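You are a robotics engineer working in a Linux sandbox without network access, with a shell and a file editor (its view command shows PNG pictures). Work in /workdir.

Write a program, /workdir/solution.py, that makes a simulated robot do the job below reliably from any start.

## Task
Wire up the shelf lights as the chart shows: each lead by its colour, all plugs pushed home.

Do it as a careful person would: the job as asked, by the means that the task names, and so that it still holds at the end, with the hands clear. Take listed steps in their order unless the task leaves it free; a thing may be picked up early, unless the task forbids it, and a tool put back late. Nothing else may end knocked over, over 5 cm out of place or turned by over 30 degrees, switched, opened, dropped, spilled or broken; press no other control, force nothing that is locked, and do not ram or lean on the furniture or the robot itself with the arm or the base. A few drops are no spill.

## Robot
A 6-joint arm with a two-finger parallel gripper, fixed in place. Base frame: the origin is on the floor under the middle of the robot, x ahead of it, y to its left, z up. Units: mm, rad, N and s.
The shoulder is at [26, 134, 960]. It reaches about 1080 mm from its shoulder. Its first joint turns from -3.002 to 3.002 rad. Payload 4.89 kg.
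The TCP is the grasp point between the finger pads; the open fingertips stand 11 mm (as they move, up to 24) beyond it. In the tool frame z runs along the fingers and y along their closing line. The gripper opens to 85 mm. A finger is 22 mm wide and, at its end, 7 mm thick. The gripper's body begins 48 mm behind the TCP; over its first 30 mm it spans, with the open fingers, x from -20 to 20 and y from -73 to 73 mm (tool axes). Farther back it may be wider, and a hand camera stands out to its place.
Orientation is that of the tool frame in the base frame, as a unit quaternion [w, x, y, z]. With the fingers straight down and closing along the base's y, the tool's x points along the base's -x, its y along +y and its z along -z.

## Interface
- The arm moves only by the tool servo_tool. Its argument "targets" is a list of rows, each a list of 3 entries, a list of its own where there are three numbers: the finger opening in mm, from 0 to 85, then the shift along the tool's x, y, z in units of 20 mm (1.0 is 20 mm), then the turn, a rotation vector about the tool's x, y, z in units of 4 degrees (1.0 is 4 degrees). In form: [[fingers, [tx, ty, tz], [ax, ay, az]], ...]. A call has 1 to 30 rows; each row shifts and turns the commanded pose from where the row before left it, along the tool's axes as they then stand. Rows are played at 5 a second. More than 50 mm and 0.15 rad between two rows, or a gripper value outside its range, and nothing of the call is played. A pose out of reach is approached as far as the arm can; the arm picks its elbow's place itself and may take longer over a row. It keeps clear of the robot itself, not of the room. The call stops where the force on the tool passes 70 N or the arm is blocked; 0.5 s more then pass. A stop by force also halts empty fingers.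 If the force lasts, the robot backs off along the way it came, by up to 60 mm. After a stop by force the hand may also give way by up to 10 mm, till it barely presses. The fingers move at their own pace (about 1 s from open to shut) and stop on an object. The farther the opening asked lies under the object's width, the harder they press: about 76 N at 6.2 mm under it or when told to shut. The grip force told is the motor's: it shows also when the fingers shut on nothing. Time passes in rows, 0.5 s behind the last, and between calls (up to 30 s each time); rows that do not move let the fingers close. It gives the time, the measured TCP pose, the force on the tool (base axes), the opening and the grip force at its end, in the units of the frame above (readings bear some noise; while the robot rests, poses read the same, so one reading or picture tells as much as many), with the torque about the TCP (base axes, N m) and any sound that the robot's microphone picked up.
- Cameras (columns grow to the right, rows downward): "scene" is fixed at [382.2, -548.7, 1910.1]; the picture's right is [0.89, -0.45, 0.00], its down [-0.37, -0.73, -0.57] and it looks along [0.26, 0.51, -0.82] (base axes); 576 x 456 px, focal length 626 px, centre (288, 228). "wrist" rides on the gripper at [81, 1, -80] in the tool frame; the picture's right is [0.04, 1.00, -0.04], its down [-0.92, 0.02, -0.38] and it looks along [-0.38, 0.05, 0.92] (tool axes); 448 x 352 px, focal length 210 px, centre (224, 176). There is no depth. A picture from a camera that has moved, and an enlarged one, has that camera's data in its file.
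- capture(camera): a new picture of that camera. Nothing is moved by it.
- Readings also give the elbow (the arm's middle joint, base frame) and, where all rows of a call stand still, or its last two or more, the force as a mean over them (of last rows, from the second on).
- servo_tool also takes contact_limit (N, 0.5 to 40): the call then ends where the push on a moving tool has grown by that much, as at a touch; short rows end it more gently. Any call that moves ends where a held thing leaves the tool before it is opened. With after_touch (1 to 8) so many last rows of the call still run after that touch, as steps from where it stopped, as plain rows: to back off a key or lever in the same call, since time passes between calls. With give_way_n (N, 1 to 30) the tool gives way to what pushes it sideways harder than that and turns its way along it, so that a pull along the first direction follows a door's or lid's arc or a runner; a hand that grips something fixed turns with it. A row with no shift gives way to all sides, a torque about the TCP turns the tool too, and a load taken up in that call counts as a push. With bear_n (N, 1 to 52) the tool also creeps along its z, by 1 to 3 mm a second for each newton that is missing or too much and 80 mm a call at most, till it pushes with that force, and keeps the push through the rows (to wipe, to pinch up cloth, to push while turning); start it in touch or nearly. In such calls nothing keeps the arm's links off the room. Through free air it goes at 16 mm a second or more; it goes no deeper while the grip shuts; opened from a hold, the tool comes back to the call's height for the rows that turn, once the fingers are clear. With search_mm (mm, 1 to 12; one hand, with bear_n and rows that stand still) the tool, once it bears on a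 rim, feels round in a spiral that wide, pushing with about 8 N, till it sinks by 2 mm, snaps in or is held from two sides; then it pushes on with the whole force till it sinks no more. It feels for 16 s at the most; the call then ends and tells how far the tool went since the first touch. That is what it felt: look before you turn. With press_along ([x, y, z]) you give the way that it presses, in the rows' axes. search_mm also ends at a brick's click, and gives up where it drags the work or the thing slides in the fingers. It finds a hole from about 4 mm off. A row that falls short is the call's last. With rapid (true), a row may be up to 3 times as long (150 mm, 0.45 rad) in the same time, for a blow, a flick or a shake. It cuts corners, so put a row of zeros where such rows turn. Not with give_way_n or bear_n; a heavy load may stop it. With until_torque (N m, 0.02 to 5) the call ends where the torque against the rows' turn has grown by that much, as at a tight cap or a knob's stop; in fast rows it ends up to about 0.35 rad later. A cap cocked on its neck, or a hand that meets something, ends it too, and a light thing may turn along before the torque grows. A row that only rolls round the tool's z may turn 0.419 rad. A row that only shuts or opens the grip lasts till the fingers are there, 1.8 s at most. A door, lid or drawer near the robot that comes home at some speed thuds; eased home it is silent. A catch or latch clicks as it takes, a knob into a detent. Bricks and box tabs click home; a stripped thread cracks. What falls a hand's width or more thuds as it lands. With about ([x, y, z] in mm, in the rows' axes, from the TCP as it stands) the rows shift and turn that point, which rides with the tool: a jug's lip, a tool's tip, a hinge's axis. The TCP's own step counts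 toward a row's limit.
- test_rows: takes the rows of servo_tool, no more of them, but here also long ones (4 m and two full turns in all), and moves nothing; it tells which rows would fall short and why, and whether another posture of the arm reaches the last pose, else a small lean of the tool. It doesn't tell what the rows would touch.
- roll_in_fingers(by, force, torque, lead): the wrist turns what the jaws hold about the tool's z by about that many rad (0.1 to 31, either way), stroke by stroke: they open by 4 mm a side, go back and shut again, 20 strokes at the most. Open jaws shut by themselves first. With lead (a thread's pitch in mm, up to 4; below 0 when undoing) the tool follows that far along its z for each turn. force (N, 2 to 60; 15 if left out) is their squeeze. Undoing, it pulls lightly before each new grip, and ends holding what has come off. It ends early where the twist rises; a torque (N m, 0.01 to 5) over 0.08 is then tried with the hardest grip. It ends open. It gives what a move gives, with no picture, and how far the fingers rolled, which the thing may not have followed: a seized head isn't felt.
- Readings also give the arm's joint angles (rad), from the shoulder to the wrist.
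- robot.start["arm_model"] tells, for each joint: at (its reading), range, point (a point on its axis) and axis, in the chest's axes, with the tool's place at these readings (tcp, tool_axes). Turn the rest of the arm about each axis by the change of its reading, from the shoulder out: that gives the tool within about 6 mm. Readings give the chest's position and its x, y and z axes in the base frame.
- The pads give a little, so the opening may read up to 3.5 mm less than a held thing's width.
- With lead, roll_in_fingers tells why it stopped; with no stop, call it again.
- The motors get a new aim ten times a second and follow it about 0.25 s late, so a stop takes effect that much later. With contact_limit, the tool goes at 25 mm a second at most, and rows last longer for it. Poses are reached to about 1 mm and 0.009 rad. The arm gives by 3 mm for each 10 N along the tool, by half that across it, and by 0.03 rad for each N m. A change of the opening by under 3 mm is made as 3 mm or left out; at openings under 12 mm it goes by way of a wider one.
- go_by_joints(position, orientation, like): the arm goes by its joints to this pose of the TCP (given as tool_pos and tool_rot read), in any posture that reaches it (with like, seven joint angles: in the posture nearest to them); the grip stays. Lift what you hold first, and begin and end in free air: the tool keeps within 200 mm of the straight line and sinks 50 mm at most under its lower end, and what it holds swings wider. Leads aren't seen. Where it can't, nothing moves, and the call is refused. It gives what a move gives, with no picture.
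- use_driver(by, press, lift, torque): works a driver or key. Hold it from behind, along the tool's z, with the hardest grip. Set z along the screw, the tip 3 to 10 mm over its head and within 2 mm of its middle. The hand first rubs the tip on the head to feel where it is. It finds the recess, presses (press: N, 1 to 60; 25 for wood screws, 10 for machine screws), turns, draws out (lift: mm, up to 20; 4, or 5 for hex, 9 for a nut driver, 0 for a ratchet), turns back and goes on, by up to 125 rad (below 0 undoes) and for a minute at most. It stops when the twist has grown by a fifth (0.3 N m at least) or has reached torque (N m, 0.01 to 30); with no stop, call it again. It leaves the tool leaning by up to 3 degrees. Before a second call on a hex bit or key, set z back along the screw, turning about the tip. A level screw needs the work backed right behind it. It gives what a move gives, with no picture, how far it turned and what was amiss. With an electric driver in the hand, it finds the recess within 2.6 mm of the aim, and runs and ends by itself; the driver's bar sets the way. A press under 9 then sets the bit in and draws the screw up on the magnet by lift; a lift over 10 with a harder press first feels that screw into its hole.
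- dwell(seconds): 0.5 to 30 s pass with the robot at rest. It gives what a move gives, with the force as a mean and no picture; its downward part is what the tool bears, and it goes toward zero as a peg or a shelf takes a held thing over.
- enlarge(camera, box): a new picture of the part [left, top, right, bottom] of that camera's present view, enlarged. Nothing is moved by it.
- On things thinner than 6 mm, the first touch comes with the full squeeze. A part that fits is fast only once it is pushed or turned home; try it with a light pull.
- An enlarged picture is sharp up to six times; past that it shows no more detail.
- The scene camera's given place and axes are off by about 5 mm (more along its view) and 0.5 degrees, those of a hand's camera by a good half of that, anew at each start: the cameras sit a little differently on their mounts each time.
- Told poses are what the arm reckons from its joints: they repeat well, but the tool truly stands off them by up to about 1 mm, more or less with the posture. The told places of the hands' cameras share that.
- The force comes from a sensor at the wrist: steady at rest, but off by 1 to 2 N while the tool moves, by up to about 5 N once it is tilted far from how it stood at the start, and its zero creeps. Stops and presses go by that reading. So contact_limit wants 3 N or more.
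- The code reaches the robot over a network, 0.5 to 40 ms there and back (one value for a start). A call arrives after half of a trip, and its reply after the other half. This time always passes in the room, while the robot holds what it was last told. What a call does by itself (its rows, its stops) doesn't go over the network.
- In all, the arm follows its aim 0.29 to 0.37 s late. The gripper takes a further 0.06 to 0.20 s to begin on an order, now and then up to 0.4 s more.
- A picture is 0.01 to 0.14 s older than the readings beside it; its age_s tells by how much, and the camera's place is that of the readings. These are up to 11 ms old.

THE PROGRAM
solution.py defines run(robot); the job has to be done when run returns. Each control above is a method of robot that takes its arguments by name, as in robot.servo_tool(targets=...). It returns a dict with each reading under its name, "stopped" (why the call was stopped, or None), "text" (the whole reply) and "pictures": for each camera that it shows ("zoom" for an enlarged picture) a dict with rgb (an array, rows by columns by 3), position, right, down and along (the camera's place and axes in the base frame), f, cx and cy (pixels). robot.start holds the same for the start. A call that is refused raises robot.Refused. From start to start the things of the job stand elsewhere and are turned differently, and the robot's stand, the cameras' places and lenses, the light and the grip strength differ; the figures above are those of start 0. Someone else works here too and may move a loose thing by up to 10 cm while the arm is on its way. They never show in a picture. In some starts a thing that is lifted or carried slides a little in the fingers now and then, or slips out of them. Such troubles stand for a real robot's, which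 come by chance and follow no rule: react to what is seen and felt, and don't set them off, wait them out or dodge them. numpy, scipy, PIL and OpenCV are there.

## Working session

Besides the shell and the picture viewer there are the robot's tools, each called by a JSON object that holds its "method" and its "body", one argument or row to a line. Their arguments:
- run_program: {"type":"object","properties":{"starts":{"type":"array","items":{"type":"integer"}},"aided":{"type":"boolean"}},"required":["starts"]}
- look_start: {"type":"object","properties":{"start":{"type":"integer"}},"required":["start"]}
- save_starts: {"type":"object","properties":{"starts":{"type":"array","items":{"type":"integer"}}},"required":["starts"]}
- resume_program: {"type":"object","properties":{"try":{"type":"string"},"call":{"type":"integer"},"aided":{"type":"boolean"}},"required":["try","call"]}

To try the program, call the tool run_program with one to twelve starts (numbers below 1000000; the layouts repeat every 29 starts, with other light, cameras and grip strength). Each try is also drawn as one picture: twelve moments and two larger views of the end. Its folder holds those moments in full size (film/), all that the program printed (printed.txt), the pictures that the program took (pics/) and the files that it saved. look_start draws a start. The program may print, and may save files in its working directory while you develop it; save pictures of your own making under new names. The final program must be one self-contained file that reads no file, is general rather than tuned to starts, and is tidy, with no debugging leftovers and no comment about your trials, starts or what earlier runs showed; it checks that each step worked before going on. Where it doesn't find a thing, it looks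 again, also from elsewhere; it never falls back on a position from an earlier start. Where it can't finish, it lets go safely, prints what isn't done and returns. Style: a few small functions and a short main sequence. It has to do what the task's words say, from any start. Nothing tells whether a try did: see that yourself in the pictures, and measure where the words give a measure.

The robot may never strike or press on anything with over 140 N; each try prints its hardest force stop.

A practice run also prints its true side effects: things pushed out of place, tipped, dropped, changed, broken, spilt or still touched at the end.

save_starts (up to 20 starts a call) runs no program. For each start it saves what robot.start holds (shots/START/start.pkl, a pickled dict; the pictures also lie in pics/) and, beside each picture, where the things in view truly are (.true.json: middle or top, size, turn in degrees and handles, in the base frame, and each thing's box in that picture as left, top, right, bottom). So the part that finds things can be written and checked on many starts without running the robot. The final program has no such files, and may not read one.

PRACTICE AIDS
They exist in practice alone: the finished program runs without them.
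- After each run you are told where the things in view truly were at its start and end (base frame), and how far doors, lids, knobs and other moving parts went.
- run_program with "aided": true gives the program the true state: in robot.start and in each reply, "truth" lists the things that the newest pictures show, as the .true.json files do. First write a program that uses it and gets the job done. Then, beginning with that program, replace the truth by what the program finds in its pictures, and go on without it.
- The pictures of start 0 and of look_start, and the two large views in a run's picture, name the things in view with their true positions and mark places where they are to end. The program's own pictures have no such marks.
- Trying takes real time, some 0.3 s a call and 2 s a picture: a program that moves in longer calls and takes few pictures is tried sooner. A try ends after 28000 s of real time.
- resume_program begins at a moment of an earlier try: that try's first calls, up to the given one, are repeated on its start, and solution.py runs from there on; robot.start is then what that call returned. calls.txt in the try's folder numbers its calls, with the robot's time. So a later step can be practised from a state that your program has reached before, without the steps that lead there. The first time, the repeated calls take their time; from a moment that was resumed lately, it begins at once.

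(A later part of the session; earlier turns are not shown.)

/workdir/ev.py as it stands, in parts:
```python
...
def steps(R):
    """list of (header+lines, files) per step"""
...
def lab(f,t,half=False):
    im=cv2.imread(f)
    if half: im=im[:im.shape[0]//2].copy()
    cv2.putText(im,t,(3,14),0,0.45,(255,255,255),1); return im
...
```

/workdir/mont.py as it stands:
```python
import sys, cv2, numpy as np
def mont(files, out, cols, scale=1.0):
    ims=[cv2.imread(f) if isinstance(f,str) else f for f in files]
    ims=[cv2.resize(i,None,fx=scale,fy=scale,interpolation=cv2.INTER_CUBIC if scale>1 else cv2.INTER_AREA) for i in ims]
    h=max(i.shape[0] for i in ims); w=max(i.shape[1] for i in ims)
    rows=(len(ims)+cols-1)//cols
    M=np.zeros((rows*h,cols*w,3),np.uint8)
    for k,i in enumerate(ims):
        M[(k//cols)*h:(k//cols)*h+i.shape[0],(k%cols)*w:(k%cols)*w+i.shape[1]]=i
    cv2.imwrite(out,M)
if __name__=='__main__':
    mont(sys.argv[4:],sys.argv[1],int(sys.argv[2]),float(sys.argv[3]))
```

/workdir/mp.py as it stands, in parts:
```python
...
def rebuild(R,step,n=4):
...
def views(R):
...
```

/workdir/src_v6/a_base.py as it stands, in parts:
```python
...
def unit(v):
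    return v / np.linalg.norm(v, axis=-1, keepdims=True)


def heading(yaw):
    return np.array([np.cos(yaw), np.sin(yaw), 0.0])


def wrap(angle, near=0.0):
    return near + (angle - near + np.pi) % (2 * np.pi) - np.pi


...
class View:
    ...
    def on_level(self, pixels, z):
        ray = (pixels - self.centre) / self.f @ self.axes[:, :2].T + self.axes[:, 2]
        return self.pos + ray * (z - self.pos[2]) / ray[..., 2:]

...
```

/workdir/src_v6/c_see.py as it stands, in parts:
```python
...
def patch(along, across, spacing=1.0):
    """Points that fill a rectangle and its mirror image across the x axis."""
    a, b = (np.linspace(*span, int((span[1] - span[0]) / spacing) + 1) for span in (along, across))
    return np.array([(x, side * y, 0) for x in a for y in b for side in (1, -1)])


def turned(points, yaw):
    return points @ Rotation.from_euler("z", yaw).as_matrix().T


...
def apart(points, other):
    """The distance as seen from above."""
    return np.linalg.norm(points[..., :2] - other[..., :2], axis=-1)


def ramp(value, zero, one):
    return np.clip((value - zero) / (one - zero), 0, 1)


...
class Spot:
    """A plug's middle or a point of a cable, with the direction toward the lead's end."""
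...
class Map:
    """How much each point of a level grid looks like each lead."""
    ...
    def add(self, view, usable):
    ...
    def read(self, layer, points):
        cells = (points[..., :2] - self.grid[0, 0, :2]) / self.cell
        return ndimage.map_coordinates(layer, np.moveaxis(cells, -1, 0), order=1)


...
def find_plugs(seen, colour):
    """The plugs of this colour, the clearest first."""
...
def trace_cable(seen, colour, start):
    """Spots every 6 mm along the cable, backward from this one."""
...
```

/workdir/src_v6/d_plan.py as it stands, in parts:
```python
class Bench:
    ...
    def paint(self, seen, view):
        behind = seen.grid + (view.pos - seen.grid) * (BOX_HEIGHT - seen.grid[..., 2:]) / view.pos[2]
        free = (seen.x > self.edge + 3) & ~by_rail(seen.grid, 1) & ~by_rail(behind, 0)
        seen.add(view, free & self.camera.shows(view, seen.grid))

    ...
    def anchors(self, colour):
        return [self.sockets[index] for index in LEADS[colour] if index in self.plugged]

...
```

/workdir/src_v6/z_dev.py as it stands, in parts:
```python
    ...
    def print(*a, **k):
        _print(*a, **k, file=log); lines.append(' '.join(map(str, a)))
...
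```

View /workdir/v/b.png

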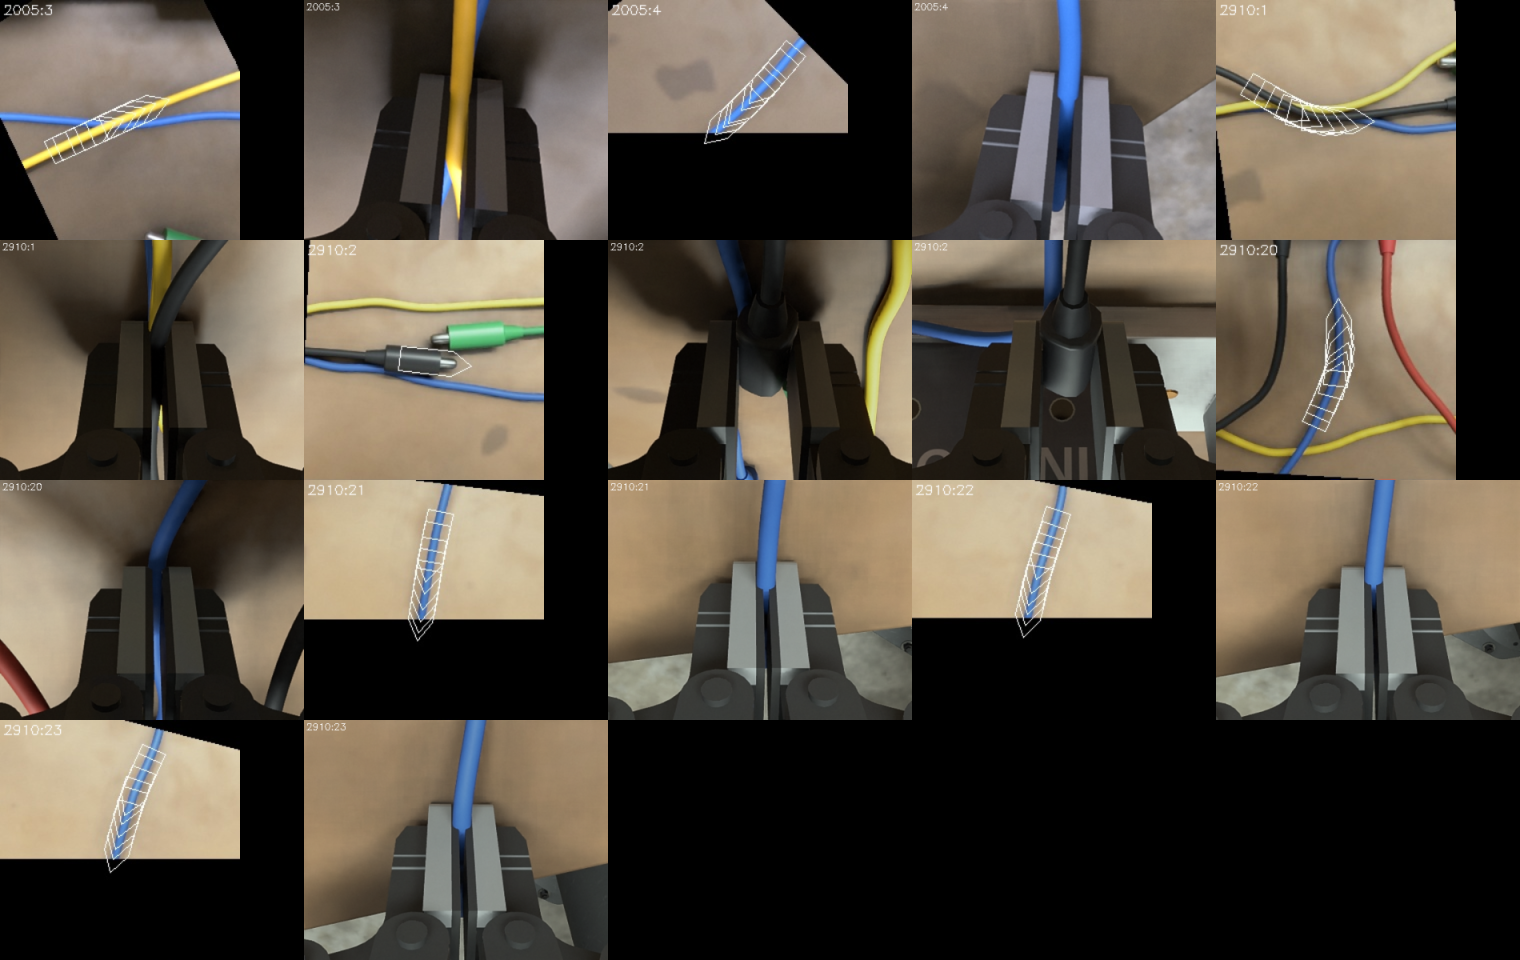

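View /workdir/v/a.png

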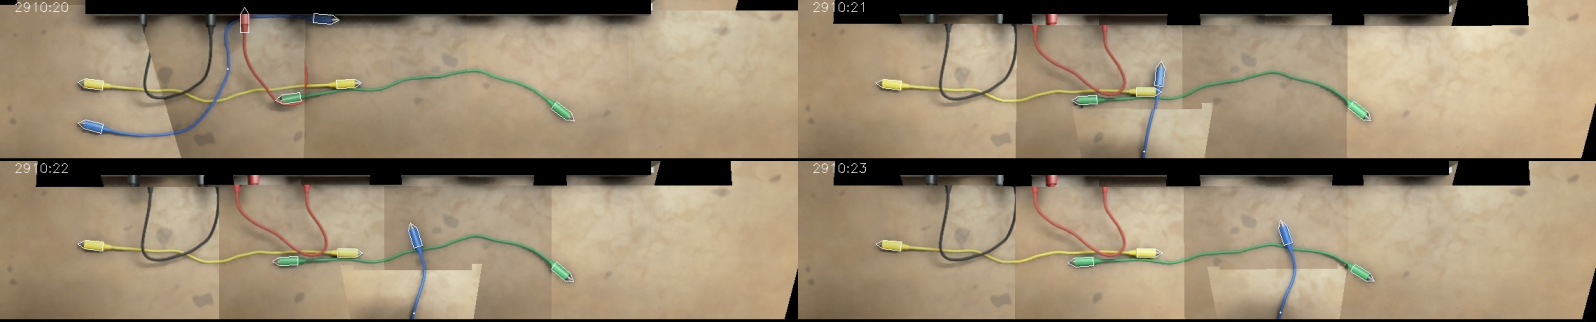

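```bash
cd /workdir && nproc && cat > tow.py <<'E'
from mp import *
from ev import steps
import re,multiprocessing as M
def nums(s): return [float(x) for x in re.findall(r'-?\d+\.?\d*',s)]
def one(a):
    R,k,h=a
    L=h.split('\n'); col=re.search(r"'(\w+)'",L[0]).group(1); n=nums(L[0].split("',")[1])
    rc=nums([l for l in L if 'recheck' in l][0]); asd=nums([l for l in L if 'aside' in l][0])
    try:
        b,m=rebuild(R,k); b2,m2=rebuild(R,k+1)
    except Exception as e: return None
    f=lambda b,m:[(p.pos,p.yaw,p.score) for p in S.find_plugs(m,col) if all(S.apart(p.pos,a)>45 for a in b.anchors(col))][:2-len(b.anchors(col))]
    sp=S.Spot(np.array([*rc[:2],5]),n[3])
    return dict(R=R,k=k,col=col,spot=sp.pos,yaw=n[3],behind=n[4],place=np.array([*asd[:2],5]),yaw2=asd[3],anch=b.anchors(col),before=f(b,m),after=f(b2,m2),edge=b.edge,tail=[s.pos for s in S.trace_cable(m,col,sp)])
if __name__=='__main__':
    jobs=[(R,k,h) for R in sorted(glob.glob('runs/02[6-9]_*')+glob.glob('runs/03[1235]_*')) if glob.glob(R+'/log.txt') for k,(h,g) in enumerate(steps(R)) if '   aside' in h]
    D=[d for d in M.Pool(4).map(one,jobs) if d]; print(len(jobs),len(D)); pickle.dump(D,open('tow.pkl','wb'))
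E
time python3 tow.py
```

```text
2
273 272
real	2m41.766s
user	4m52.138s
sys	0m20.700s
```

```bash
cd /workdir && cat > tow2.py <<'E'
import pickle,numpy as np,solution as S
np.set_printoptions(suppress=True,legacy='1.25')
D=pickle.load(open('tow.pkl','rb'))
def towed(end,start,place):
    end=np.array([*end[:2],5]); L=S.apart(end,start)
    for hand in np.linspace(start,place,15): end=hand+L*S.unit(end-hand)
    return end
i2=lambda p:'(%4d,%4d)'%tuple(p[:2])
import collections
print(collections.Counter((bool(d['anch']),d['behind']>0) for d in D))
E=[]
for d in D:
    if d['anch'] or len(d['before'])<2: continue
    fr=d['spot']+d['behind']*S.heading(d['yaw'])
    P=sorted(d['before'],key=lambda p:S.apart(p[0],fr))
    pr=[towed(p[0],d['spot'],d['place']) if (i or d['behind']) else d['place'] for i,p in enumerate(P)]
    A=sorted(d['after'],key=lambda p:S.apart(p[0],pr[0]))
    old=d['place']+d['behind']*S.heading(d['yaw2'])
    if len(A)==2: E.append((d['behind'],*(A[1][0]-pr[1])[:2]))
    if d['behind'] or len(A)<2 or S.apart(A[1][0],pr[1])>45:
        print(d['R'][5:].replace('_start',':'),d['k'],d['col'][:3],'b%d'%d['behind'],i2(d['spot']),i2(d['place']),'dy%.1f'%S.wrap(d['yaw2']-d['yaw']),'F',i2(P[0][0]),'err',*([i2(A[0][0]-pr[0]),'old',i2(A[0][0]-old)] if A else []),'R',i2(pr[1]),i2(A[1][0]-pr[1]) if len(A)>1 else 'GONE')
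E
python3 tow2.py
```

```text
Counter({(False, True): 88, (True, False): 68, (False, False): 59, (True, True): 57})
027:1 9 gre b54 ( -62,  49) ( -75, 130) dy0.2 F ( -64,   0) err (   2,   0) old (   0,   4) R ( -52, 481) (   7, -11)
027:10 10 yel b42 ( -91, 379) ( -95, 420) dy-0.0 F ( -87, 342) err (   1,  -2) old (   1,   2) R (-123, 742) (   4,  -7)
027:3 9 yel b48 (-111, 349) (-135, 420) dy-0.0 F ( -93, 298) err (   0,  -1) old (   3,  -7) R ( -79, 711) (   4, -24)
029:11 1 yel b192 ( -47, 476) (-145, 700) dy0.0 F ( -18, 293) err (  -3,  -2) old ( -18,  -2) R ( -53, 842) ( -81,  28)
029:11 11 gre b42 ( -80,  82) ( -75, 150) dy-0.0 F ( -79,  41) err (  -1,  -3) old (   0,  -2) R (-147, 489) (   0, -35)
029:11 20 yel b42 (-107, 552) (-125, 590) dy0.0 F ( -86, 521) err (  -1,  -1) old (  -2,   3) R (-142, 909) (  -5, -34)
029:11 21 yel b0 (-108, 555) (-115, 550) dy0.0 F (-108, 556) err (   0,   0) old (   0,   0) R (-147, 869) GONE
029:12 0 yel b132 ( -81, 400) ( -65, 670) dy-0.0 F ( -26, 280) err (  -8,  -5) old (   0,  -5) R ( 100, 809) ( -61,  55)
029:12 1 blu b0 ( -39, 623) ( -65, 480) dy-0.0 F ( -38, 623) err (   0,   1) old (   0,   1) R (-110, 697) ( -55, 152)
029:12 6 red b198 ( -53,  53) ( -95,-100) dy0.0 F ( -31, 251) err (   5,  -1) old (  -7,   2) R ( -33,-158) ( -93, -21)
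029:13 5 blu b48 ( -49, 389) (-104, 440) dy0.4 F ( -27, 341) err (   3,   1) old (   2,  -4) R (-130, 820) (  11, -19)
029:13 11 yel b48 ( -95, 356) (-124, 410) dy-0.3 F ( -64, 326) err (   0,  -7) old (   1,  -2) R ( -15, 662) (  -5, -20)
029:14 7 gre b144 ( -75, 329) (-133, 480) dy0.4 F ( -81, 199) err (  -8,  -9) old ( -28,   0) R ( -42, 715) (  -5, -15)
029:15 17 yel b174 ( -52, 567) (-184, 690) dy0.6 F ( -24, 402) err (  -6,  -1) old ( -41, -23) R ( -21, 804) ( -59,  38)
029:16 17 yel b48 ( -52, 378) ( -94, 450) dy0.7 F ( -61, 327) err (  -3,  -5) old (  -8, -11) R (   1, 747) ( -19, -32)
029:17 11 yel b42 ( -72, 466) ( -95, 520) dy-0.0 F ( -57, 429) err (   0,   1) old (   0,   3) R ( -26, 784) (   5, -29)
029:18 1 red b42 ( -79, 177) ( -65, 140) dy-0.2 F (-109, 211) err (   5,   1) old (  -1,   1) R ( -36, -93) (   0,  -1)
029:19 10 gre b42 ( -63, 349) (-105, 320) dy-0.2 F ( -31, 378) err (   0,   9) old (   0,  11) R ( -93, -17) (   2,  28)
029:19 12 gre b186 (-148, 181) (-165, 410) dy-0.4 F ( -90,  11) err ( 123, 252) old ( 136, 260) R (  20, 454) GONE
029:20 0 gre b0 ( -44, 107) (-106, 160) dy-0.0 F ( -43, 109) err (   4, -12) old (   4, -12) R (-124, 539) (   9, -57)
029:6 1 red b114 ( -69, 532) ( -75, 390) dy0.4 F ( -12, 631) err (  -5,   0) old (  10,   0) R ( -79, 236) (  19,  -3)
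029:6 3 red b90 ( -72, 418) (-135, 310) dy-0.5 F ( -59, 502) err (   6,  -3) old (  -2,  -4) R ( -35, 153) ( -26,  38)
029:6 14 yel b48 ( -70, 367) ( -75, 440) dy-0.0 F ( -64, 309) err (  -2,   0) old (  -1, -10) R ( -42, 725) ( -11, -10)
029:9 0 gre b0 ( -37, 519) (-125, 440) dy0.0 F ( -37, 518) err (  -6,  10) old (  -6,  10) R (  -5,  69) GONE
029:9 10 gre b42 ( -95, 322) (-125, 360) dy0.0 F ( -69, 289) err (  -1,   0) old (  -1,   0) R (-150, 708) (   6, -18)
031:18 2 red b42 ( -83, 182) ( -65, 150) dy-0.1 F ( -83, 183) err R ( -32,-123) GONE
032:0 0 red b48 ( -46, 178) (-105,  80) dy-0.0 F ( -18, 217) err (  -1,   1) old (   0,   1) R ( -52,-138) ( -10,   9)
032:0 3 bla b48 ( -86, 628) ( -85, 560) dy0.4 F ( -62, 668) err (  -7,   4) old (   0,   3) R ( -81, 321) (  -3,  -1)
032:0 5 bla b72 ( -92, 606) ( -95, 540) dy0.2 F ( -62, 670) err (  -5,  -4) old (   5,  -7) R ( -82, 324) (  -8,  -1)
032:0 6 bla b42 ( -94, 566) (-105, 530) dy-0.1 F ( -86, 604) err (   0,   6) old (  -1,   4) R ( -88, 287) (   0,   3)
032:0 8 bla b126 ( -92, 543) ( -85, 440) dy0.0 F ( -62, 668) err (  -8,   8) old (   8,  11) R ( -87, 286) (  -5,   0)
032:0 9 bla b54 ( -91, 520) (-115, 480) dy-0.4 F ( -84, 576) err (   6,  -8) old (   0,  -1) R ( -91, 247) (  -2,   6)
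032:0 11 bla b174 ( -93, 500) (-125, 360) dy-0.0 F ( -61, 670) err (  -8,   3) old ( -11,   3) R ( -54, 277) ( -62, -23)
032:0 12 bla b180 (-120, 359) ( -75, 160) dy0.4 F ( -98, 533) err ( -17,  -1) old (   2,  -2) R (-165, 105) GONE
032:0 14 bla b192 ( -79, 483) ( -65, 330) dy-0.0 F ( -62, 669) err ( -19,   4) old (  -4,   0) R (  27, 315) ( -78, -76)
032:0 15 bla b54 ( -89, 466) ( -95, 420) dy-0.1 F ( -86, 520) err (  -1,   0) old (  -3,  -1) R ( -42, 195) (  -4,  -1)
032:0 17 bla b222 ( -71, 462) ( -65, 280) dy-0.3 F ( -75, 677) err (   0,   1) old (   1,  -5) R ( -11, 328) ( -53,-108)
032:0 19 bla b168 ( -72, 509) ( -75, 370) dy-0.0 F ( -71, 679) err (  -8,  -3) old ( -10,  -1) R (  -4, 271) ( -42, -15)
032:0 20 bla b96 ( -85, 442) ( -65, 360) dy0.1 F ( -81, 536) err (   7,   1) old (  18,   1) R ( -31, 172) (   1,  -4)
032:0 31 gre b54 ( -46, 128) ( -95, 210) dy0.2 F ( -32,  74) err (   3,   0) old (   1,  -3) R (-149, 545) (  14, -24)
032:15 0 yel b144 ( -45, 548) (-164, 660) dy0.6 F ( -24, 403) err (  10,   4) old ( -14, -18) R ( -21, 825) (  12, -51)
032:15 9 yel b204 ( -60, 478) (-154, 670) dy0.4 F (  -9, 429) err ( -41,-126) old ( -97,  -5) R (-139, 572) ( 117,-169)
032:18 10 blu b54 (-118, 396) (-185, 510) dy0.0 F (-130, 339) err ( -29,  -7) old ( -32, -13) R (-193, 876) (   9,  -5)
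032:18 12 gre b96 ( -51, -28) (-145,-100) dy0.1 F (  -9,  53) err (  24, -10) old (  13,  -3) R (-176, 155) (  -1,  12)
032:21 0 red b102 ( -48, 136) (-115,  10) dy-0.0 F (  -9, 236) err (   0,   2) old (   0,   8) R (   8, -83) ( -35,  20)
032:23 0 yel b132 ( -42, 363) (-115, 540) dy0.1 F (  -9, 237) err ( -11,  -5) old ( -16,  -5) R (  -7, 739) (  -7, -13)
032:24 2 red b102 ( -56, 176) (-106,  60) dy-0.2 F ( -30, 281) err (   4,  -2) old (   1,   4) R (-102,-114) ( -28,   1)
032:24 4 red b66 ( -93,  98) (-116,  20) dy0.1 F ( -64, 158) err (   1,   1) old (   4,   0) R (-143,-193) (  -4,  -1)
032:26 5 red b42 (-109, 208) (-106, 150) dy0.0 F (-107, 252) err (   0,   0) old (   0,   1) R ( -42, -68) (  -5,   1)
032:28 0 bla b72 ( -45,  57) (-104, -20) dy-0.2 F ( -21, 124) err (   0,   0) old (  -5,   3) R ( -91,-231) (  -5,  17)
032:28 9 yel b42 ( -64, 371) ( -94, 410) dy0.1 F ( -39, 335) err (   6,  -5) old (   6,  -7) R ( -44, 691) (   2, -17)
033:2001 0 red b102 ( -65, 123) (-104,  10) dy0.0 F ( -18, 218) err (  -3,   2) old (   1,   4) R ( -40,-149) ( -43, -13)
033:2001 8 gre b42 ( -43, 126) ( -94, 190) dy0.1 F ( -23,  93) err (   4,  -3) old (   1,  -1) R (-186, 539) (  11,  -9)
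033:2003 0 bla b108 ( -54,  40) ( -83,-100) dy-0.1 F ( -28, 146) err (  10,  -1) old (  11,   0) R (-105,-274) GONE
033:2003 13 gre b84 ( -71,  85) ( -63, 210) dy-0.0 F ( -67,   3) err (   9, -19) old (  11, -16) R (-123, 524) (  41, -32)
033:2005 0 red b180 ( -48,  95) (-144,-100) dy0.0 F ( -26, 274) err (   1,   2) old ( -16,  10) R ( -69,-167) ( -70, -35)
033:2005 1 yel b174 ( -48, 545) (-154, 710) dy0.2 F ( -13, 374) err (  11,   2) old (  -7,  -8) R (-102, 891) GONE
033:2005 8 red b42 ( -99,  31) (-114, -10) dy0.1 F ( -79,  72) err (  -2,   0) old (   0,   2) R (-146,-244) (  -5,  14)
033:2005 12 blu b102 ( -50, 287) (-104, 430) dy0.3 F ( -49, 180) err (  -5,  -8) old ( -13, -17) R (  14, 745) ( -21, -61)
033:2008 0 blu b102 ( -45, 337) (-127, 440) dy0.3 F ( -18, 239) err (  -1, -10) old ( -11, -16) R ( -55, 763) (   7,  -7)
033:2008 14 yel b42 ( -62, 188) ( -97, 150) dy0.8 F ( -25, 192) err (  16, -11) old (  18, -21) R ( -83, 376) (  -4,  17)
033:50002 0 bla b162 ( -36, -34) (-185, 130) dy-1.6 F ( -46, 121) err (  -5, -10) old (  33, 165) R (-141,  21) GONE
033:50002 2 red b96 ( -56,  90) (-135, -80) dy0.0 F ( -10, 179) err (  20,   2) old (  23,   5) R ( -52,-219) ( -38, -18)
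033:777013 7 yel b0 ( -56, 311) ( -94, 360) dy-0.1 F ( -52, 313) err (  68, 327) old (  68, 327) R ( -38, 694) GONE
033:777018 1 red b126 ( -52, 114) (-125, -20) dy-0.3 F (  -9, 237) err (  -5,   3) old (  -9,  10) R (   1, -79) ( -66, -56)
035:2003 0 bla b108 ( -54,  41) (-122, -50) dy-0.5 F ( -28, 145) err (   2,   2) old ( -11,  10) R ( -81,-221) ( -33,  -5)
035:2005 0 red b180 ( -42, 103) (-144,-100) dy0.0 F ( -24, 275) err (  -3,   2) old ( -22,   3) R ( -80,-189) ( -57, -20)
035:2005 1 yel b180 ( -52, 554) (-164, 700) dy0.3 F ( -15, 372) err (  36,  19) old (  12,  -1) R ( -95, 866) ( -53,   4)
035:2005 2 yel b162 (-172, 711) ( -84, 540) dy0.1 F (-149, 871) err ( -18,  -7) old (  12,   3) R (  91, 438) (-102, -75)
035:2005 3 yel b138 ( -60, 487) (-184, 660) dy0.2 F ( -10, 362) err R (-194, 877) GONE
035:2901 3 red b108 ( -82, 164) (-105,  30) dy0.0 F ( -30, 262) err (   1,  -2) old (  11,  -2) R (  24, -18) ( -47,   0)
035:2910 8 blu b0 (-137, 814) (-145, 760) dy0.0 F (-140, 800) err (  -3,   4) old (  -3,   4) R (  10, 383) ( -18,  41)
035:2910 20 blu b198 ( -71, 557) (-125, 370) dy1.4 F (  -7, 423) err (-113, -12) old ( -20,-192) R (-130, 585) GONE
035:2911 0 yel b204 ( -48, 480) (-144, 690) dy0.2 F ( -17, 291) err (  17,   5) old (  -3,  10) R ( -55, 827) ( -27,  12)
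035:2911 5 gre b48 ( -45,  74) (-104, 120) dy0.2 F ( -14,  40) err (  -5,  -2) old (  -7,  -2) R (-145, 479) (  14, -31)
035:2911 12 yel b42 ( -90, 459) ( -64, 530) dy-0.5 F ( -84, 420) err (  -1,   1) old (   1,   3) R ( -91, 845) (   6,   7)
035:2912 2 red b180 ( -47,  72) (-134,-100) dy-0.1 F ( -35, 251) err (  23,  -6) old (   0,   2) R ( -35,-129) (-118, -74)
035:2912 6 yel b210 ( -61, 475) (-114, 700) dy0.8 F ( -28, 278) err (  37,-147) old (  31,-138) R (  26, 674) ( -68,  28)
035:2912 11 yel b72 ( -63, 421) (-134, 370) dy1.5 F ( -34, 357) err (   0,   7) old (  11, -38) R ( -53, 641) ( -55, -51)
```

```bash
cd /workdir && cat > tow3.py <<'E'
exec(open('tow2.py').read().split('import collections')[0])
rows=[]
for d in D:
    if d['anch'] or len(d['before'])<2 or len(d['after'])<2: continue
    fr=d['spot']+d['behind']*S.heading(d['yaw'])
    P=sorted(d['before'],key=lambda p:S.apart(p[0],fr))
    f=towed(P[0][0],d['spot'],d['place']) if d['behind'] else d['place']
    A=sorted(d['after'],key=lambda p:S.apart(p[0],f))
    if S.apart(A[0][0],f)>60: continue
    r=np.array([*P[1][0][:2],5]); t=towed(r,d['spot'],d['place']); rig=d['place']+S.turned(r-d['spot'],d['yaw2']-d['yaw'])
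    rows.append((S.apart(r,d['spot']),t[:2],rig[:2],(d['place']+r-d['spot'])[:2],A[1][0][:2]))
L,T,G,TR,A=(np.array(x) for x in zip(*rows))
for name,B in (('rigid',G),('transl',TR)):
  for a,b in ((1,0),(260,90),(300,50),(350,50),(400,0),(300,100)):
    e=A-(T+S.ramp(L,a,b)[:,None]*(B-T)); print(name,a,b,'x',np.percentile(e[:,0],[0,5,50,95,100]).round(),'y',np.percentile(abs(e[:,1]),[50,95,100]).round())
E
python3 tow3.py; cat > jaw.py <<'E'
from mp import *
from ev import steps
from tow import nums
import re,multiprocessing as M
def one(R):
    st=steps(R); out=[]; done=set()
    for b,k,v in views(R):
        if k in done or k>=len(st): continue
        L=st[k][0].split('\n'); rc=[l for l in L if 'recheck (' in l]; t=[l for l in L if 'width' in l]
        if not rc or not t: continue
        col=re.search(r"'(\w+)'",L[0]).group(1); n=nums(L[0].split("',")[1]); rc=nums(rc[0]); pos=np.array(rc[:3])
        if S.apart(v.on_level(np.array([224,176.]),5),pos)>45: continue
        done.add(k); m=S.Map(pos-60,pos+60,pos[2],0.5); b.paint(m,v)
        o=np.maximum.reduce([l for c,l in m.layers.items() if c!=col])>0.6
        fr=[m.read(o*1.0,pos+S.turned(S.patch((-14,12),(0,w)),rc[3])).mean() for w in (8,10,12)]
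        out.append((R,k,col,n[4],np.round(fr,3),nums(t[0])[0],nums(t[0])[-1],'push' in st[k][0]))
    return out
if __name__=='__main__':
    O=sum(M.Pool(2).map(one,sorted(glob.glob('runs/03[235]_*'))),[]); pickle.dump(O,open('jaw.pkl','wb')); print(len(O))
    for o in O:
        if o[4][1]>0.004: print(o[0][5:],*o[1:])
E
python3 jaw.py
```

```text
rigid 1 0 x [-118.  -67.   -1.   12.   41.] y [  9.  58. 152.]
rigid 260 90 x [-92. -21.   1.  33.  75.] y [  8.  55. 157.]
rigid 300 50 x [-91. -27.   1.  42.  95.] y [  8.  50. 159.]
rigid 350 50 x [-88. -23.   2.  53. 124.] y [  8.  54. 161.]
rigid 400 0 x [-88. -27.   3.  54. 128.] y [  8.  52. 161.]
rigid 300 100 x [-88. -24.   2.  49. 116.] y [  7.  57. 160.]
transl 1 0 x [-118.  -67.   -1.   12.   41.] y [  9.  58. 152.]
transl 260 90 x [-87. -22.   0.  21.  46.] y [  7.  56. 158.]
transl 300 50 x [-84. -27.   1.  18.  57.] y [  7.  53. 160.]
transl 350 50 x [-80. -26.   2.  26.  72.] y [  7.  54. 163.]
transl 400 0 x [-80. -27.   4.  25.  74.] y [  8.  53. 163.]
transl 300 100 x [-80. -20.   1.  32.  68.] y [  7.  55. 162.]
573
032_start0 24 black 0.0 [0. 0. 0.] 3.9 12.7 False
032_start0 26 black 0.0 [0.1 0.1 0.1] 0.4 12.7 True
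032_start0 27 red 0.0 [0. 0. 0.] 0.3 12.5 True
032_start0 28 red 0.0 [0. 0. 0.] 0.1 12.5 True
032_start0 30 blue 0.0 [0. 0. 0.] 0.4 12.5 True
032_start0 33 green 0.0 [0. 0. 0.] -0.1 12.5 True
032_start0 34 yellow 0.0 [0. 0. 0.] 0.3 12.5 True
032_start0 35 yellow 0.0 [0. 0. 0.] 0.1 12.7 False
032_start14 1 black 0.0 [0.1 0.2 0.1] 0.0 12.9 True
032_start14 3 red 0.0 [0. 0. 0.] 3.1 12.9 False
032_start14 4 red 0.0 [0. 0. 0.] 0.0 12.9 True
032_start14 5 green 0.0 [0. 0. 0.] -0.1 13.2 False
032_start14 8 blue 0.0 [0. 0. 0.] -0.1 13.2 True
032_start14 9 green 0.0 [0. 0. 0.] 0.1 12.9 True
032_start14 11 green 0.0 [0. 0. 0.] -0.1 12.9 True
032_start15 4 yellow 0.0 [0. 0. 0.] 3.8 12.2 False
032_start15 6 red 0.0 [0. 0. 0.] 0.1 12.2 True
032_start15 7 blue 0.0 [0.1 0.  0. ] 3.1 12.2 False
032_start15 8 blue 0.0 [0. 0. 0.] 0.1 12.2 True
032_start15 10 blue 0.0 [0. 0. 0.] -0.0 12.9 True
032_start15 11 green 0.0 [0. 0. 0.] 0.1 12.2 True
032_start15 12 green 0.0 [0. 0. 0.] 0.1 12.2 True
032_start15 13 yellow 0.0 [0. 0. 0.] 0.1 12.9 True
032_start18 1 black 0.0 [0.1 0.2 0.2] 3.6 12.4 False
032_start18 3 red 0.0 [0.  0.1 0.2] 3.7 12.4 False
032_start18 7 red 0.0 [0.1 0.2 0.2] 3.2 12.8 False
032_start18 10 blue 54.0 [0.1 0.1 0.1] -0.1 3.2 False
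032_start18 11 blue 0.0 [0.1 0.1 0.1] -0.2 13.6 True
032_start18 14 blue 42.0 [0. 0. 0.] 0.1 2.8 False
032_start18 15 blue 0.0 [0. 0. 0.] -0.1 12.4 True
032_start18 18 yellow 0.0 [0. 0. 0.] -0.2 12.4 True
032_start21 2 black 0.0 [0. 0. 0.] 3.5 12.8 False
032_start21 4 red 0.0 [0. 0. 0.] -0.5 12.4 True
032_start21 6 blue 0.0 [0. 0. 0.] -0.2 12.4 True
032_start21 7 blue 0.0 [0.1 0.1 0.1] 0.1 12.4 True
032_start21 9 green 0.0 [0.  0.1 0.1] 0.0 13.2 False
032_start21 10 green 0.0 [0. 0. 0.] -0.3 12.8 True
032_start21 12 yellow 0.0 [0. 0. 0.] -0.2 12.8 False
032_start22 1 black 0.0 [0.  0.  0.1] 3.7 12.7 False
032_start22 3 red 0.0 [0. 0. 0.] -0.1 12.7 True
032_start22 4 red 0.0 [0.1 0.1 0.2] 3.2 13.1 False
032_start22 6 blue 0.0 [0.  0.1 0. ] -0.1 12.7 True
032_start22 7 blue 0.0 [0.  0.1 0.1] -0.2 12.7 True
032_start22 8 green 0.0 [0.  0.  0.1] -0.1 12.7 True
032_start22 11 green 0.0 [0. 0. 0.] -0.1 12.7 True
032_start22 12 yellow 0.0 [0. 0. 0.] -0.1 12.7 True
032_start22 13 yellow 0.0 [0. 0. 0.] -0.2 13.1 False
032_start23 4 red 0.0 [0. 0. 0.] -0.2 13.3 True
032_start23 6 blue 0.0 [0.  0.1 0.1] -0.4 12.9 True
032_start23 7 green 0.0 [0. 0. 0.] -0.5 13.3 True
032_start23 9 green 0.0 [0. 0. 0.] -0.2 12.9 True
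032_start24 5 red 0.0 [0.  0.  0.1] -0.1 12.5 True
032_start24 6 red 0.0 [0. 0. 0.] 0.2 12.0 True
032_start24 7 blue 0.0 [0.1 0.1 0.1] 3.5 12.0 False
032_start24 8 blue 0.0 [0.1 0.1 0. ] 0.0 12.0 True
032_start24 9 blue 0.0 [0.  0.1 0.1] 3.5 12.5 False
032_start24 10 blue 42.0 [0. 0. 0.] -0.1 2.4 False
032_start24 11 blue 0.0 [0. 0. 0.] 0.1 12.0 True
032_start24 12 green 0.0 [0. 0. 0.] 0.1 12.0 True
032_start24 13 green 0.0 [0. 0. 0.] 3.5 12.0 False
032_start24 14 green 0.0 [0. 0. 0.] 2.6 12.0 False
032_start24 15 green 0.0 [0. 0. 0.] 2.1 12.0 True
032_start24 16 yellow 0.0 [0. 0. 0.] -0.2 12.0 True
032_start24 17 yellow 0.0 [0. 0. 0.] 0.0 12.5 False
032_start25 1 black 0.0 [0.1 0.2 0.3] 4.0 12.4 False
032_start25 3 red 0.0 [0.  0.1 0. ] -0.0 12.4 True
032_start25 5 blue 0.0 [0.1 0.  0. ] 0.0 12.4 True
032_start25 6 blue 0.0 [0.  0.1 0.1] 0.2 12.4 True
032_start25 7 green 0.0 [0. 0. 0.] 5.6 11.1 False
032_start25 8 green 0.0 [0. 0. 0.] 0.1 12.4 True
032_start25 11 yellow 0.0 [0. 0. 0.] 0.1 12.4 True
032_start25 12 yellow 0.0 [0.1 0.1 0.1] -0.3 12.4 True
032_start26 1 black 0.0 [0. 0. 0.] -0.1 12.1 True
032_start26 2 black 0.0 [0. 0. 0.] 3.6 12.5 False
032_start26 3 black 84.0 [0.2 0.2 0.2] 0.1 6.2 False
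032_start26 6 red 0.0 [0. 0. 0.] 0.0 12.1 True
032_start26 7 red 0.0 [0.1 0.1 0.1] 3.5 12.1 False
032_start26 8 red 0.0 [0. 0. 0.] -0.1 12.1 True
032_start26 9 blue 0.0 [0.1 0.1 0.2] 3.5 12.5 False
032_start26 10 blue 0.0 [0.1 0.  0. ] -0.0 12.1 True
032_start26 11 blue 0.0 [0.2 0.2 0.2] -0.2 12.9 True
032_start26 12 green 0.0 [0. 0. 0.] -0.2 12.1 True
032_start26 13 green 0.0 [0. 0. 0.] -0.0 12.1 True
032_start26 16 yellow 0.0 [0. 0. 0.] -0.0 12.1 True
032_start26 17 yellow 0.0 [0.  0.1 0.1] 3.3 11.7 False
032_start27 2 red 0.0 [0. 0. 0.] 0.1 12.0 True
032_start27 3 red 0.0 [0.  0.1 0.1] 3.8 12.8 False
032_start27 4 red 0.0 [0. 0. 0.] 0.1 12.0 True
032_start27 5 yellow 0.0 [0. 0. 0.] -0.0 12.4 False
032_start27 6 blue 0.0 [0.  0.1 0. ] 0.3 12.0 True
032_start27 7 blue 0.0 [0.1 0.1 0.1] -0.0 12.4 True
032_start27 8 green 0.0 [0.1 0.  0. ] 0.3 12.0 True
032_start27 9 green 0.0 [0. 0. 0.] 0.2 12.4 True
032_start27 10 yellow 0.0 [0. 0. 0.] 0.3 12.4 True
032_start27 11 yellow 0.0 [0. 0. 0.] -0.1 12.8 False
032_start28 2 black 0.0 [0.1 0.2 0.2] 3.7 12.8 False
032_start28 4 red 0.0 [0. 0. 0.] 0.1 12.4 True
032_start28 5 red 0.0 [0. 0. 0.] 3.7 12.8 False
032_start28 6 red 0.0 [0. 0. 0.] -0.1 12.4 True
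032_start28 7 blue 0.0 [0.1 0.  0. ] 0.1 12.4 True
032_start28 8 blue 0.0 [0. 0. 0.] 0.0 12.8 True
032_start28 13 yellow 0.0 [0.1 0.1 0.1] 1.4 12.8 True
033_start2001 3 red 0.0 [0. 0. 0.] 0.0 12.5 True
033_start2001 4 red 0.0 [0. 0. 0.] 0.1 12.5 True
033_start2001 5 yellow 0.0 [0. 0. 0.] -0.1 12.5 False
033_start2001 7 blue 0.0 [0. 0. 0.] 0.1 12.9 True
033_start2001 10 green 0.0 [0. 0. 0.] -0.1 12.5 True
033_start2001 11 yellow 0.0 [0. 0. 0.] 0.0 12.5 True
033_start2003 9 red 0.0 [0. 0. 0.] 0.1 12.4 True
033_start2003 14 blue 0.0 [0.  0.  0.1] 4.0 12.8 False
033_start2003 18 green 0.0 [0. 0. 0.] 0.2 12.4 True
033_start2003 22 yellow 0.0 [0. 0. 0.] -0.0 12.4 True
033_start2005 8 red 42.0 [0. 0. 0.] -0.0 3.0 False
033_start2005 9 red 0.0 [0. 0. 0.] 0.1 12.9 True
033_start2005 10 red 0.0 [0. 0. 0.] 0.1 13.3 True
033_start2005 11 green 0.0 [0. 0. 0.] 0.2 12.9 False
033_start2005 13 blue 0.0 [0.1 0.2 0.2] 2.9 12.9 False
033_start2005 15 blue 0.0 [0.  0.1 0.1] 3.9 12.9 False
033_start2005 16 blue 0.0 [0. 0. 0.] 2.9 12.9 False
033_start2005 18 green 0.0 [0. 0. 0.] 0.2 12.9 False
033_start2005 22 blue 0.0 [0. 0. 0.] 0.3 13.3 True
033_start2005 23 green 0.0 [0. 0. 0.] -0.1 12.9 True
033_start2005 24 green 0.0 [0. 0. 0.] 0.2 12.9 True
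033_start2005 26 yellow 0.0 [0. 0. 0.] 0.2 12.9 True
033_start2006 0 black 0.0 [0. 0. 0.] 3.9 12.0 False
033_start2006 5 red 0.0 [0. 0. 0.] 0.0 12.0 True
033_start2006 7 blue 0.0 [0. 0. 0.] -0.2 12.0 True
033_start2006 8 blue 0.0 [0.1 0.1 0.1] 3.4 12.0 False
033_start2006 9 blue 0.0 [0. 0. 0.] 0.0 12.0 True
033_start2006 10 green 0.0 [0. 0. 0.] 0.0 12.0 True
033_start2006 11 green 0.0 [0. 0. 0.] 0.0 12.0 True
033_start2008 4 red 0.0 [0.1 0.1 0.1] 3.7 12.4 False
033_start2008 5 red 0.0 [0. 0. 0.] -0.2 12.0 True
033_start2008 6 blue 0.0 [0. 0. 0.] -0.2 12.0 True
033_start2008 7 blue 0.0 [0.1 0.1 0.2] 5.2 12.4 False
033_start2008 8 blue 0.0 [0. 0. 0.] -0.2 12.4 True
033_start2008 9 yellow 0.0 [0.1 0.1 0.1] 3.4 13.2 False
033_start2008 10 green 0.0 [0.1 0.  0. ] -0.1 12.0 True
033_start2008 11 green 0.0 [0.1 0.1 0.1] 0.6 12.0 True
033_start2008 12 yellow 0.0 [0.  0.1 0.1] -0.4 12.0 True
033_start2027 1 black 0.0 [0.  0.  0.1] 3.9 12.0 False
033_start2027 3 red 0.0 [0. 0. 0.] 0.0 12.0 True
033_start2027 4 red 0.0 [0.1 0.1 0.1] 3.9 12.5 False
033_start2027 5 red 0.0 [0. 0. 0.] 0.0 12.0 True
033_start2027 6 green 0.0 [0. 0. 0.] 0.1 12.0 False
033_start2027 7 blue 0.0 [0.1 0.  0. ] 0.2 12.0 True
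033_start2027 8 blue 0.0 [0.  0.1 0. ] 0.0 12.0 True
033_start2027 9 green 0.0 [0. 0. 0.] 0.3 12.0 True
033_start2027 11 green 0.0 [0. 0. 0.] 0.1 12.0 True
033_start2027 12 yellow 0.0 [0. 0. 0.] 8.3 0.0 False
033_start2027 13 yellow 0.0 [0. 0. 0.] 7.1 10.3 False
033_start2027 15 yellow 0.0 [0. 0. 0.] 10.1 10.1 False
033_start2027 17 yellow 0.0 [0. 0. 0.] 5.7 11.5 False
033_start2027 18 yellow 0.0 [0. 0. 0.] -0.2 12.0 True
033_start2027 19 yellow 42.0 [0. 0. 0.] 0.0 2.4 False
033_start2027 20 yellow 0.0 [0. 0. 0.] 0.2 12.0 True
033_start50002 10 blue 0.0 [0. 0. 0.] -0.1 13.0 True
033_start50002 11 green 0.0 [0. 0. 0.] -0.1 12.2 True
033_start50002 13 yellow 0.0 [0. 0. 0.] -0.0 12.2 True
033_start50009 4 red 0.0 [0. 0. 0.] 0.1 13.3 True
033_start50009 6 blue 0.0 [0. 0. 0.] 3.7 12.9 False
033_start50009 8 blue 0.0 [0. 0. 0.] 0.2 12.2 True
033_start50009 9 green 0.0 [0. 0. 0.] 0.1 12.2 False
033_start50009 10 green 0.0 [0. 0. 0.] 0.1 12.2 True
033_start50009 13 yellow 0.0 [0.  0.1 0.1] 3.0 12.9 False
033_start50015 4 red 0.0 [0. 0. 0.] -0.2 14.4 True
033_start50015 6 green 0.0 [0. 0. 0.] 0.3 12.3 False
033_start50015 7 blue 0.0 [0.  0.  0.1] 3.8 12.7 False
033_start50015 9 blue 0.0 [0.  0.1 0.1] 0.1 12.3 True
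033_start50015 10 green 0.0 [0. 0. 0.] 0.1 12.3 False
033_start50015 11 green 0.0 [0. 0. 0.] 0.4 12.3 True
033_start50015 12 green 0.0 [0. 0. 0.] -0.0 12.7 True
033_start50015 13 yellow 0.0 [0.  0.1 0.1] -0.2 12.7 True
033_start777013 2 black 0.0 [0.  0.1 0.1] 7.5 12.4 False
033_start777013 5 red 0.0 [0. 0. 0.] 0.2 13.3 True
033_start777013 6 green 0.0 [0. 0. 0.] 0.1 12.8 False
033_start777013 7 yellow 0.0 [0. 0. 0.] 0.3 12.8 False
033_start777013 8 blue 0.0 [0.1 0.1 0.1] 0.1 12.8 True
033_start777013 9 blue 0.0 [0.1 0.2 0.2] 0.1 13.3 True
033_start777013 10 blue 0.0 [0. 0. 0.] 0.3 13.3 True
033_start777013 11 green 0.0 [0. 0. 0.] 0.2 12.8 True
033_start777013 12 green 0.0 [0. 0. 0.] 0.0 12.8 True
033_start777013 13 yellow 0.0 [0. 0. 0.] 0.1 12.8 True
033_start777018 3 black 0.0 [0. 0. 0.] 3.3 12.7 False
033_start777018 5 red 0.0 [0. 0. 0.] -0.4 12.5 True
033_start777018 6 red 0.0 [0. 0. 0.] -0.2 12.7 True
033_start777018 7 blue 0.0 [0.1 0.1 0.1] -0.3 12.7 True
033_start777018 8 blue 0.0 [0.  0.1 0.1] -0.0 12.7 True
033_start777018 9 green 0.0 [0. 0. 0.] -0.1 12.7 True
033_start777018 11 yellow 0.0 [0. 0. 0.] -0.2 12.5 True
033_start777024 3 red 0.0 [0. 0. 0.] 0.3 12.5 True
033_start777024 4 yellow 0.0 [0. 0. 0.] -0.3 12.5 False
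033_start777024 5 blue 0.0 [0. 0. 0.] -0.0 12.0 True
033_start777024 6 blue 0.0 [0. 0. 0.] -0.1 12.5 True
033_start777024 7 green 0.0 [0. 0. 0.] -0.2 12.0 True
033_start777024 8 green 0.0 [0. 0. 0.] 0.1 12.0 True
035_start2003 5 red 0.0 [0.  0.1 0.1] -0.5 12.4 True
035_start2003 7 blue 42.0 [0. 0. 0.] 0.0 2.4 False
035_start2003 8 blue 0.0 [0. 0. 0.] -0.1 12.4 True
035_start2005 3 yellow 138.0 [0.2 0.1 0.1] 0.1 3.7 False
035_start2005 6 black 0.0 [0.  0.  0.1] 3.8 12.9 False
035_start2005 8 red 0.0 [0. 0. 0.] -0.0 12.9 True
035_start2005 9 red 0.0 [0. 0. 0.] 0.2 12.9 True
035_start2005 12 green 0.0 [0. 0. 0.] 0.1 12.9 True
035_start2005 13 green 0.0 [0. 0. 0.] 0.1 12.9 True
035_start2027 1 black 0.0 [0.  0.  0.1] 3.6 12.0 False
035_start2027 3 red 0.0 [0. 0. 0.] -0.2 12.0 True
035_start2027 4 red 0.0 [0.1 0.1 0.1] 4.0 12.0 False
035_start2027 5 red 0.0 [0. 0. 0.] -0.1 12.0 True
035_start2027 6 green 0.0 [0. 0. 0.] -0.1 12.0 False
035_start2027 7 blue 0.0 [0. 0. 0.] -0.1 12.0 True
035_start2027 8 blue 0.0 [0.  0.1 0. ] -0.1 12.5 True
035_start2027 9 green 0.0 [0. 0. 0.] 0.2 12.0 True
035_start2027 11 green 0.0 [0. 0. 0.] -0.2 12.0 True
035_start2027 12 yellow 0.0 [0. 0. 0.] -0.6 12.5 False
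035_start2027 13 yellow 0.0 [0. 0. 0.] -0.0 12.0 True
035_start2027 14 yellow 42.0 [0. 0. 0.] -0.0 2.4 False
035_start2901 1 black 0.0 [0.  0.1 0.1] 3.4 12.3 False
035_start2901 5 red 0.0 [0. 0. 0.] 3.5 12.9 False
035_start2901 6 red 0.0 [0. 0. 0.] -0.0 12.9 True
035_start2901 7 green 0.0 [0. 0. 0.] -0.0 12.3 False
035_start2901 8 blue 0.0 [0.1 0.1 0.1] -0.1 12.3 True
035_start2901 9 blue 0.0 [0.  0.  0.1] 3.7 12.9 False
035_start2901 10 blue 0.0 [0. 0. 0.] -0.2 12.3 True
035_start2901 11 green 0.0 [0. 0. 0.] -0.1 12.3 True
035_start2901 13 yellow 0.0 [0. 0. 0.] 0.0 12.3 True
035_start2903 2 red 0.0 [0. 0. 0.] 0.1 12.4 True
035_start2903 3 red 0.0 [0. 0. 0.] 0.0 12.4 True
035_start2903 4 yellow 0.0 [0. 0. 0.] -0.2 12.4 False
035_start2903 6 blue 0.0 [0.1 0.  0. ] 4.0 12.4 False
035_start2903 7 blue 0.0 [0. 0. 0.] -0.0 12.8 True
035_start2903 9 green 0.0 [0. 0. 0.] 0.1 12.4 True
035_start2908 5 blue 0.0 [0. 0. 0.] 0.2 12.9 True
035_start2908 6 blue 0.0 [0.  0.1 0. ] 0.0 12.9 True
035_start2908 10 yellow 0.0 [0. 0. 0.] -0.1 12.9 True
035_start2909 2 black 0.0 [0.  0.1 0.1] 3.6 12.4 False
035_start2909 4 red 0.0 [0. 0. 0.] 0.1 12.4 True
035_start2909 6 green 0.0 [0. 0. 0.] -0.4 12.4 False
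035_start2909 8 blue 0.0 [0.1 0.1 0. ] 0.0 12.4 True
035_start2909 9 green 0.0 [0. 0. 0.] 0.1 12.9 True
035_start2909 12 yellow 0.0 [0.1 0.1 0.1] 4.0 12.4 False
035_start2910 1 black 78.0 [0.2 0.2 0.1] -0.2 3.2 False
035_start2910 2 black 0.0 [0.  0.1 0.2] 0.3 13.7 True
035_start2910 4 red 0.0 [0.  0.1 0.1] 1.4 12.3 True
035_start2910 5 red 0.0 [0. 0. 0.] 2.7 12.7 False
035_start2910 6 red 0.0 [0.  0.1 0. ] -0.1 13.1 True
035_start2910 8 blue 0.0 [0. 0. 0.] 0.1 12.7 False
035_start2910 26 green 0.0 [0. 0. 0.] 0.1 12.3 True
035_start2910 27 green 0.0 [0.  0.1 0. ] -0.2 12.3 True
035_start2911 4 red 0.0 [0. 0. 0.] -0.1 12.5 True
035_start2911 6 red 0.0 [0.1 0.1 0.1] -0.1 12.5 True
035_start2911 7 blue 0.0 [0.  0.1 0.1] -0.1 12.5 True
035_start2911 8 blue 0.0 [0.  0.1 0. ] -0.0 12.5 True
035_start2911 11 green 0.0 [0. 0. 0.] -0.0 12.5 True
035_start2911 12 yellow 42.0 [0. 0. 0.] -0.1 2.4 False
035_start2911 13 yellow 0.0 [0.  0.1 0.1] 0.1 12.5 True
035_start2912 3 red 0.0 [0. 0. 0.] -0.0 12.2 True
035_start2912 4 red 0.0 [0.  0.1 0.1] -0.0 13.3 True
035_start2912 5 green 0.0 [0. 0. 0.] 0.2 12.2 False
035_start2912 7 blue 0.0 [0. 0. 0.] 0.4 12.2 True
035_start2912 9 blue 42.0 [0. 0. 0.] 0.1 2.9 False
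035_start2912 10 blue 0.0 [0.1 0.1 0.1] 0.2 12.2 True
035_start2912 12 green 0.0 [0. 0. 0.] 0.2 12.2 True
035_start2912 13 green 0.0 [0. 0. 0.] -0.2 12.2 True
035_start2917 3 red 0.0 [0. 0. 0.] 0.2 12.4 True
035_start2917 4 red 0.0 [0.  0.  0.1] 3.8 12.8 False
035_start2917 5 red 0.0 [0. 0. 0.] 0.2 12.4 True
035_start2917 7 blue 0.0 [0.1 0.1 0.1] 0.1 12.4 True
035_start2917 8 green 0.0 [0. 0. 0.] 0.1 12.8 True
035_start2920 1 black 0.0 [0.1 0.1 0.2] 3.1 12.6 False
035_start2920 5 red 0.0 [0. 0. 0.] 0.0 12.6 True
035_start2920 6 red 0.0 [0. 0. 0.] 0.2 12.6 True
035_start2920 8 blue 0.0 [0. 0. 0.] -0.1 12.6 True
035_start2920 9 yellow 0.0 [0.1 0.1 0.1] -0.3 12.6 False
035_start2920 13 yellow 0.0 [0.1 0.2 0.2] -0.3 12.6 False
035_start2920 15 yellow 0.0 [0. 0. 0.] 0.1 11.8 True
035_start2920 17 yellow 0.0 [0. 0. 0.] 0.2 12.6 True
```

```bash
cd /workdir && python3 - <<'E'
from ev import *
from mont import mont
import pickle
O=pickle.load(open('jaw.pkl','rb'))
ims=[]
for o in O:
    if o[7] and (o[6]>13.4 or o[4][2]>0.11 or (o[6]>13.2 and o[4][2]>0.05)):
        h,g=steps(o[0])[o[1]]
        for f in g:
            if 'before' in f: ims.append(cv2.resize(lab(f,'%s:%d w%.1f %.2f'%(o[0][5:],o[1],o[6],o[4][2])),(380,300)))
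print(len(ims)); mont(ims[:20],'v/b.png',5,0.8)
E
```

```text
13
```

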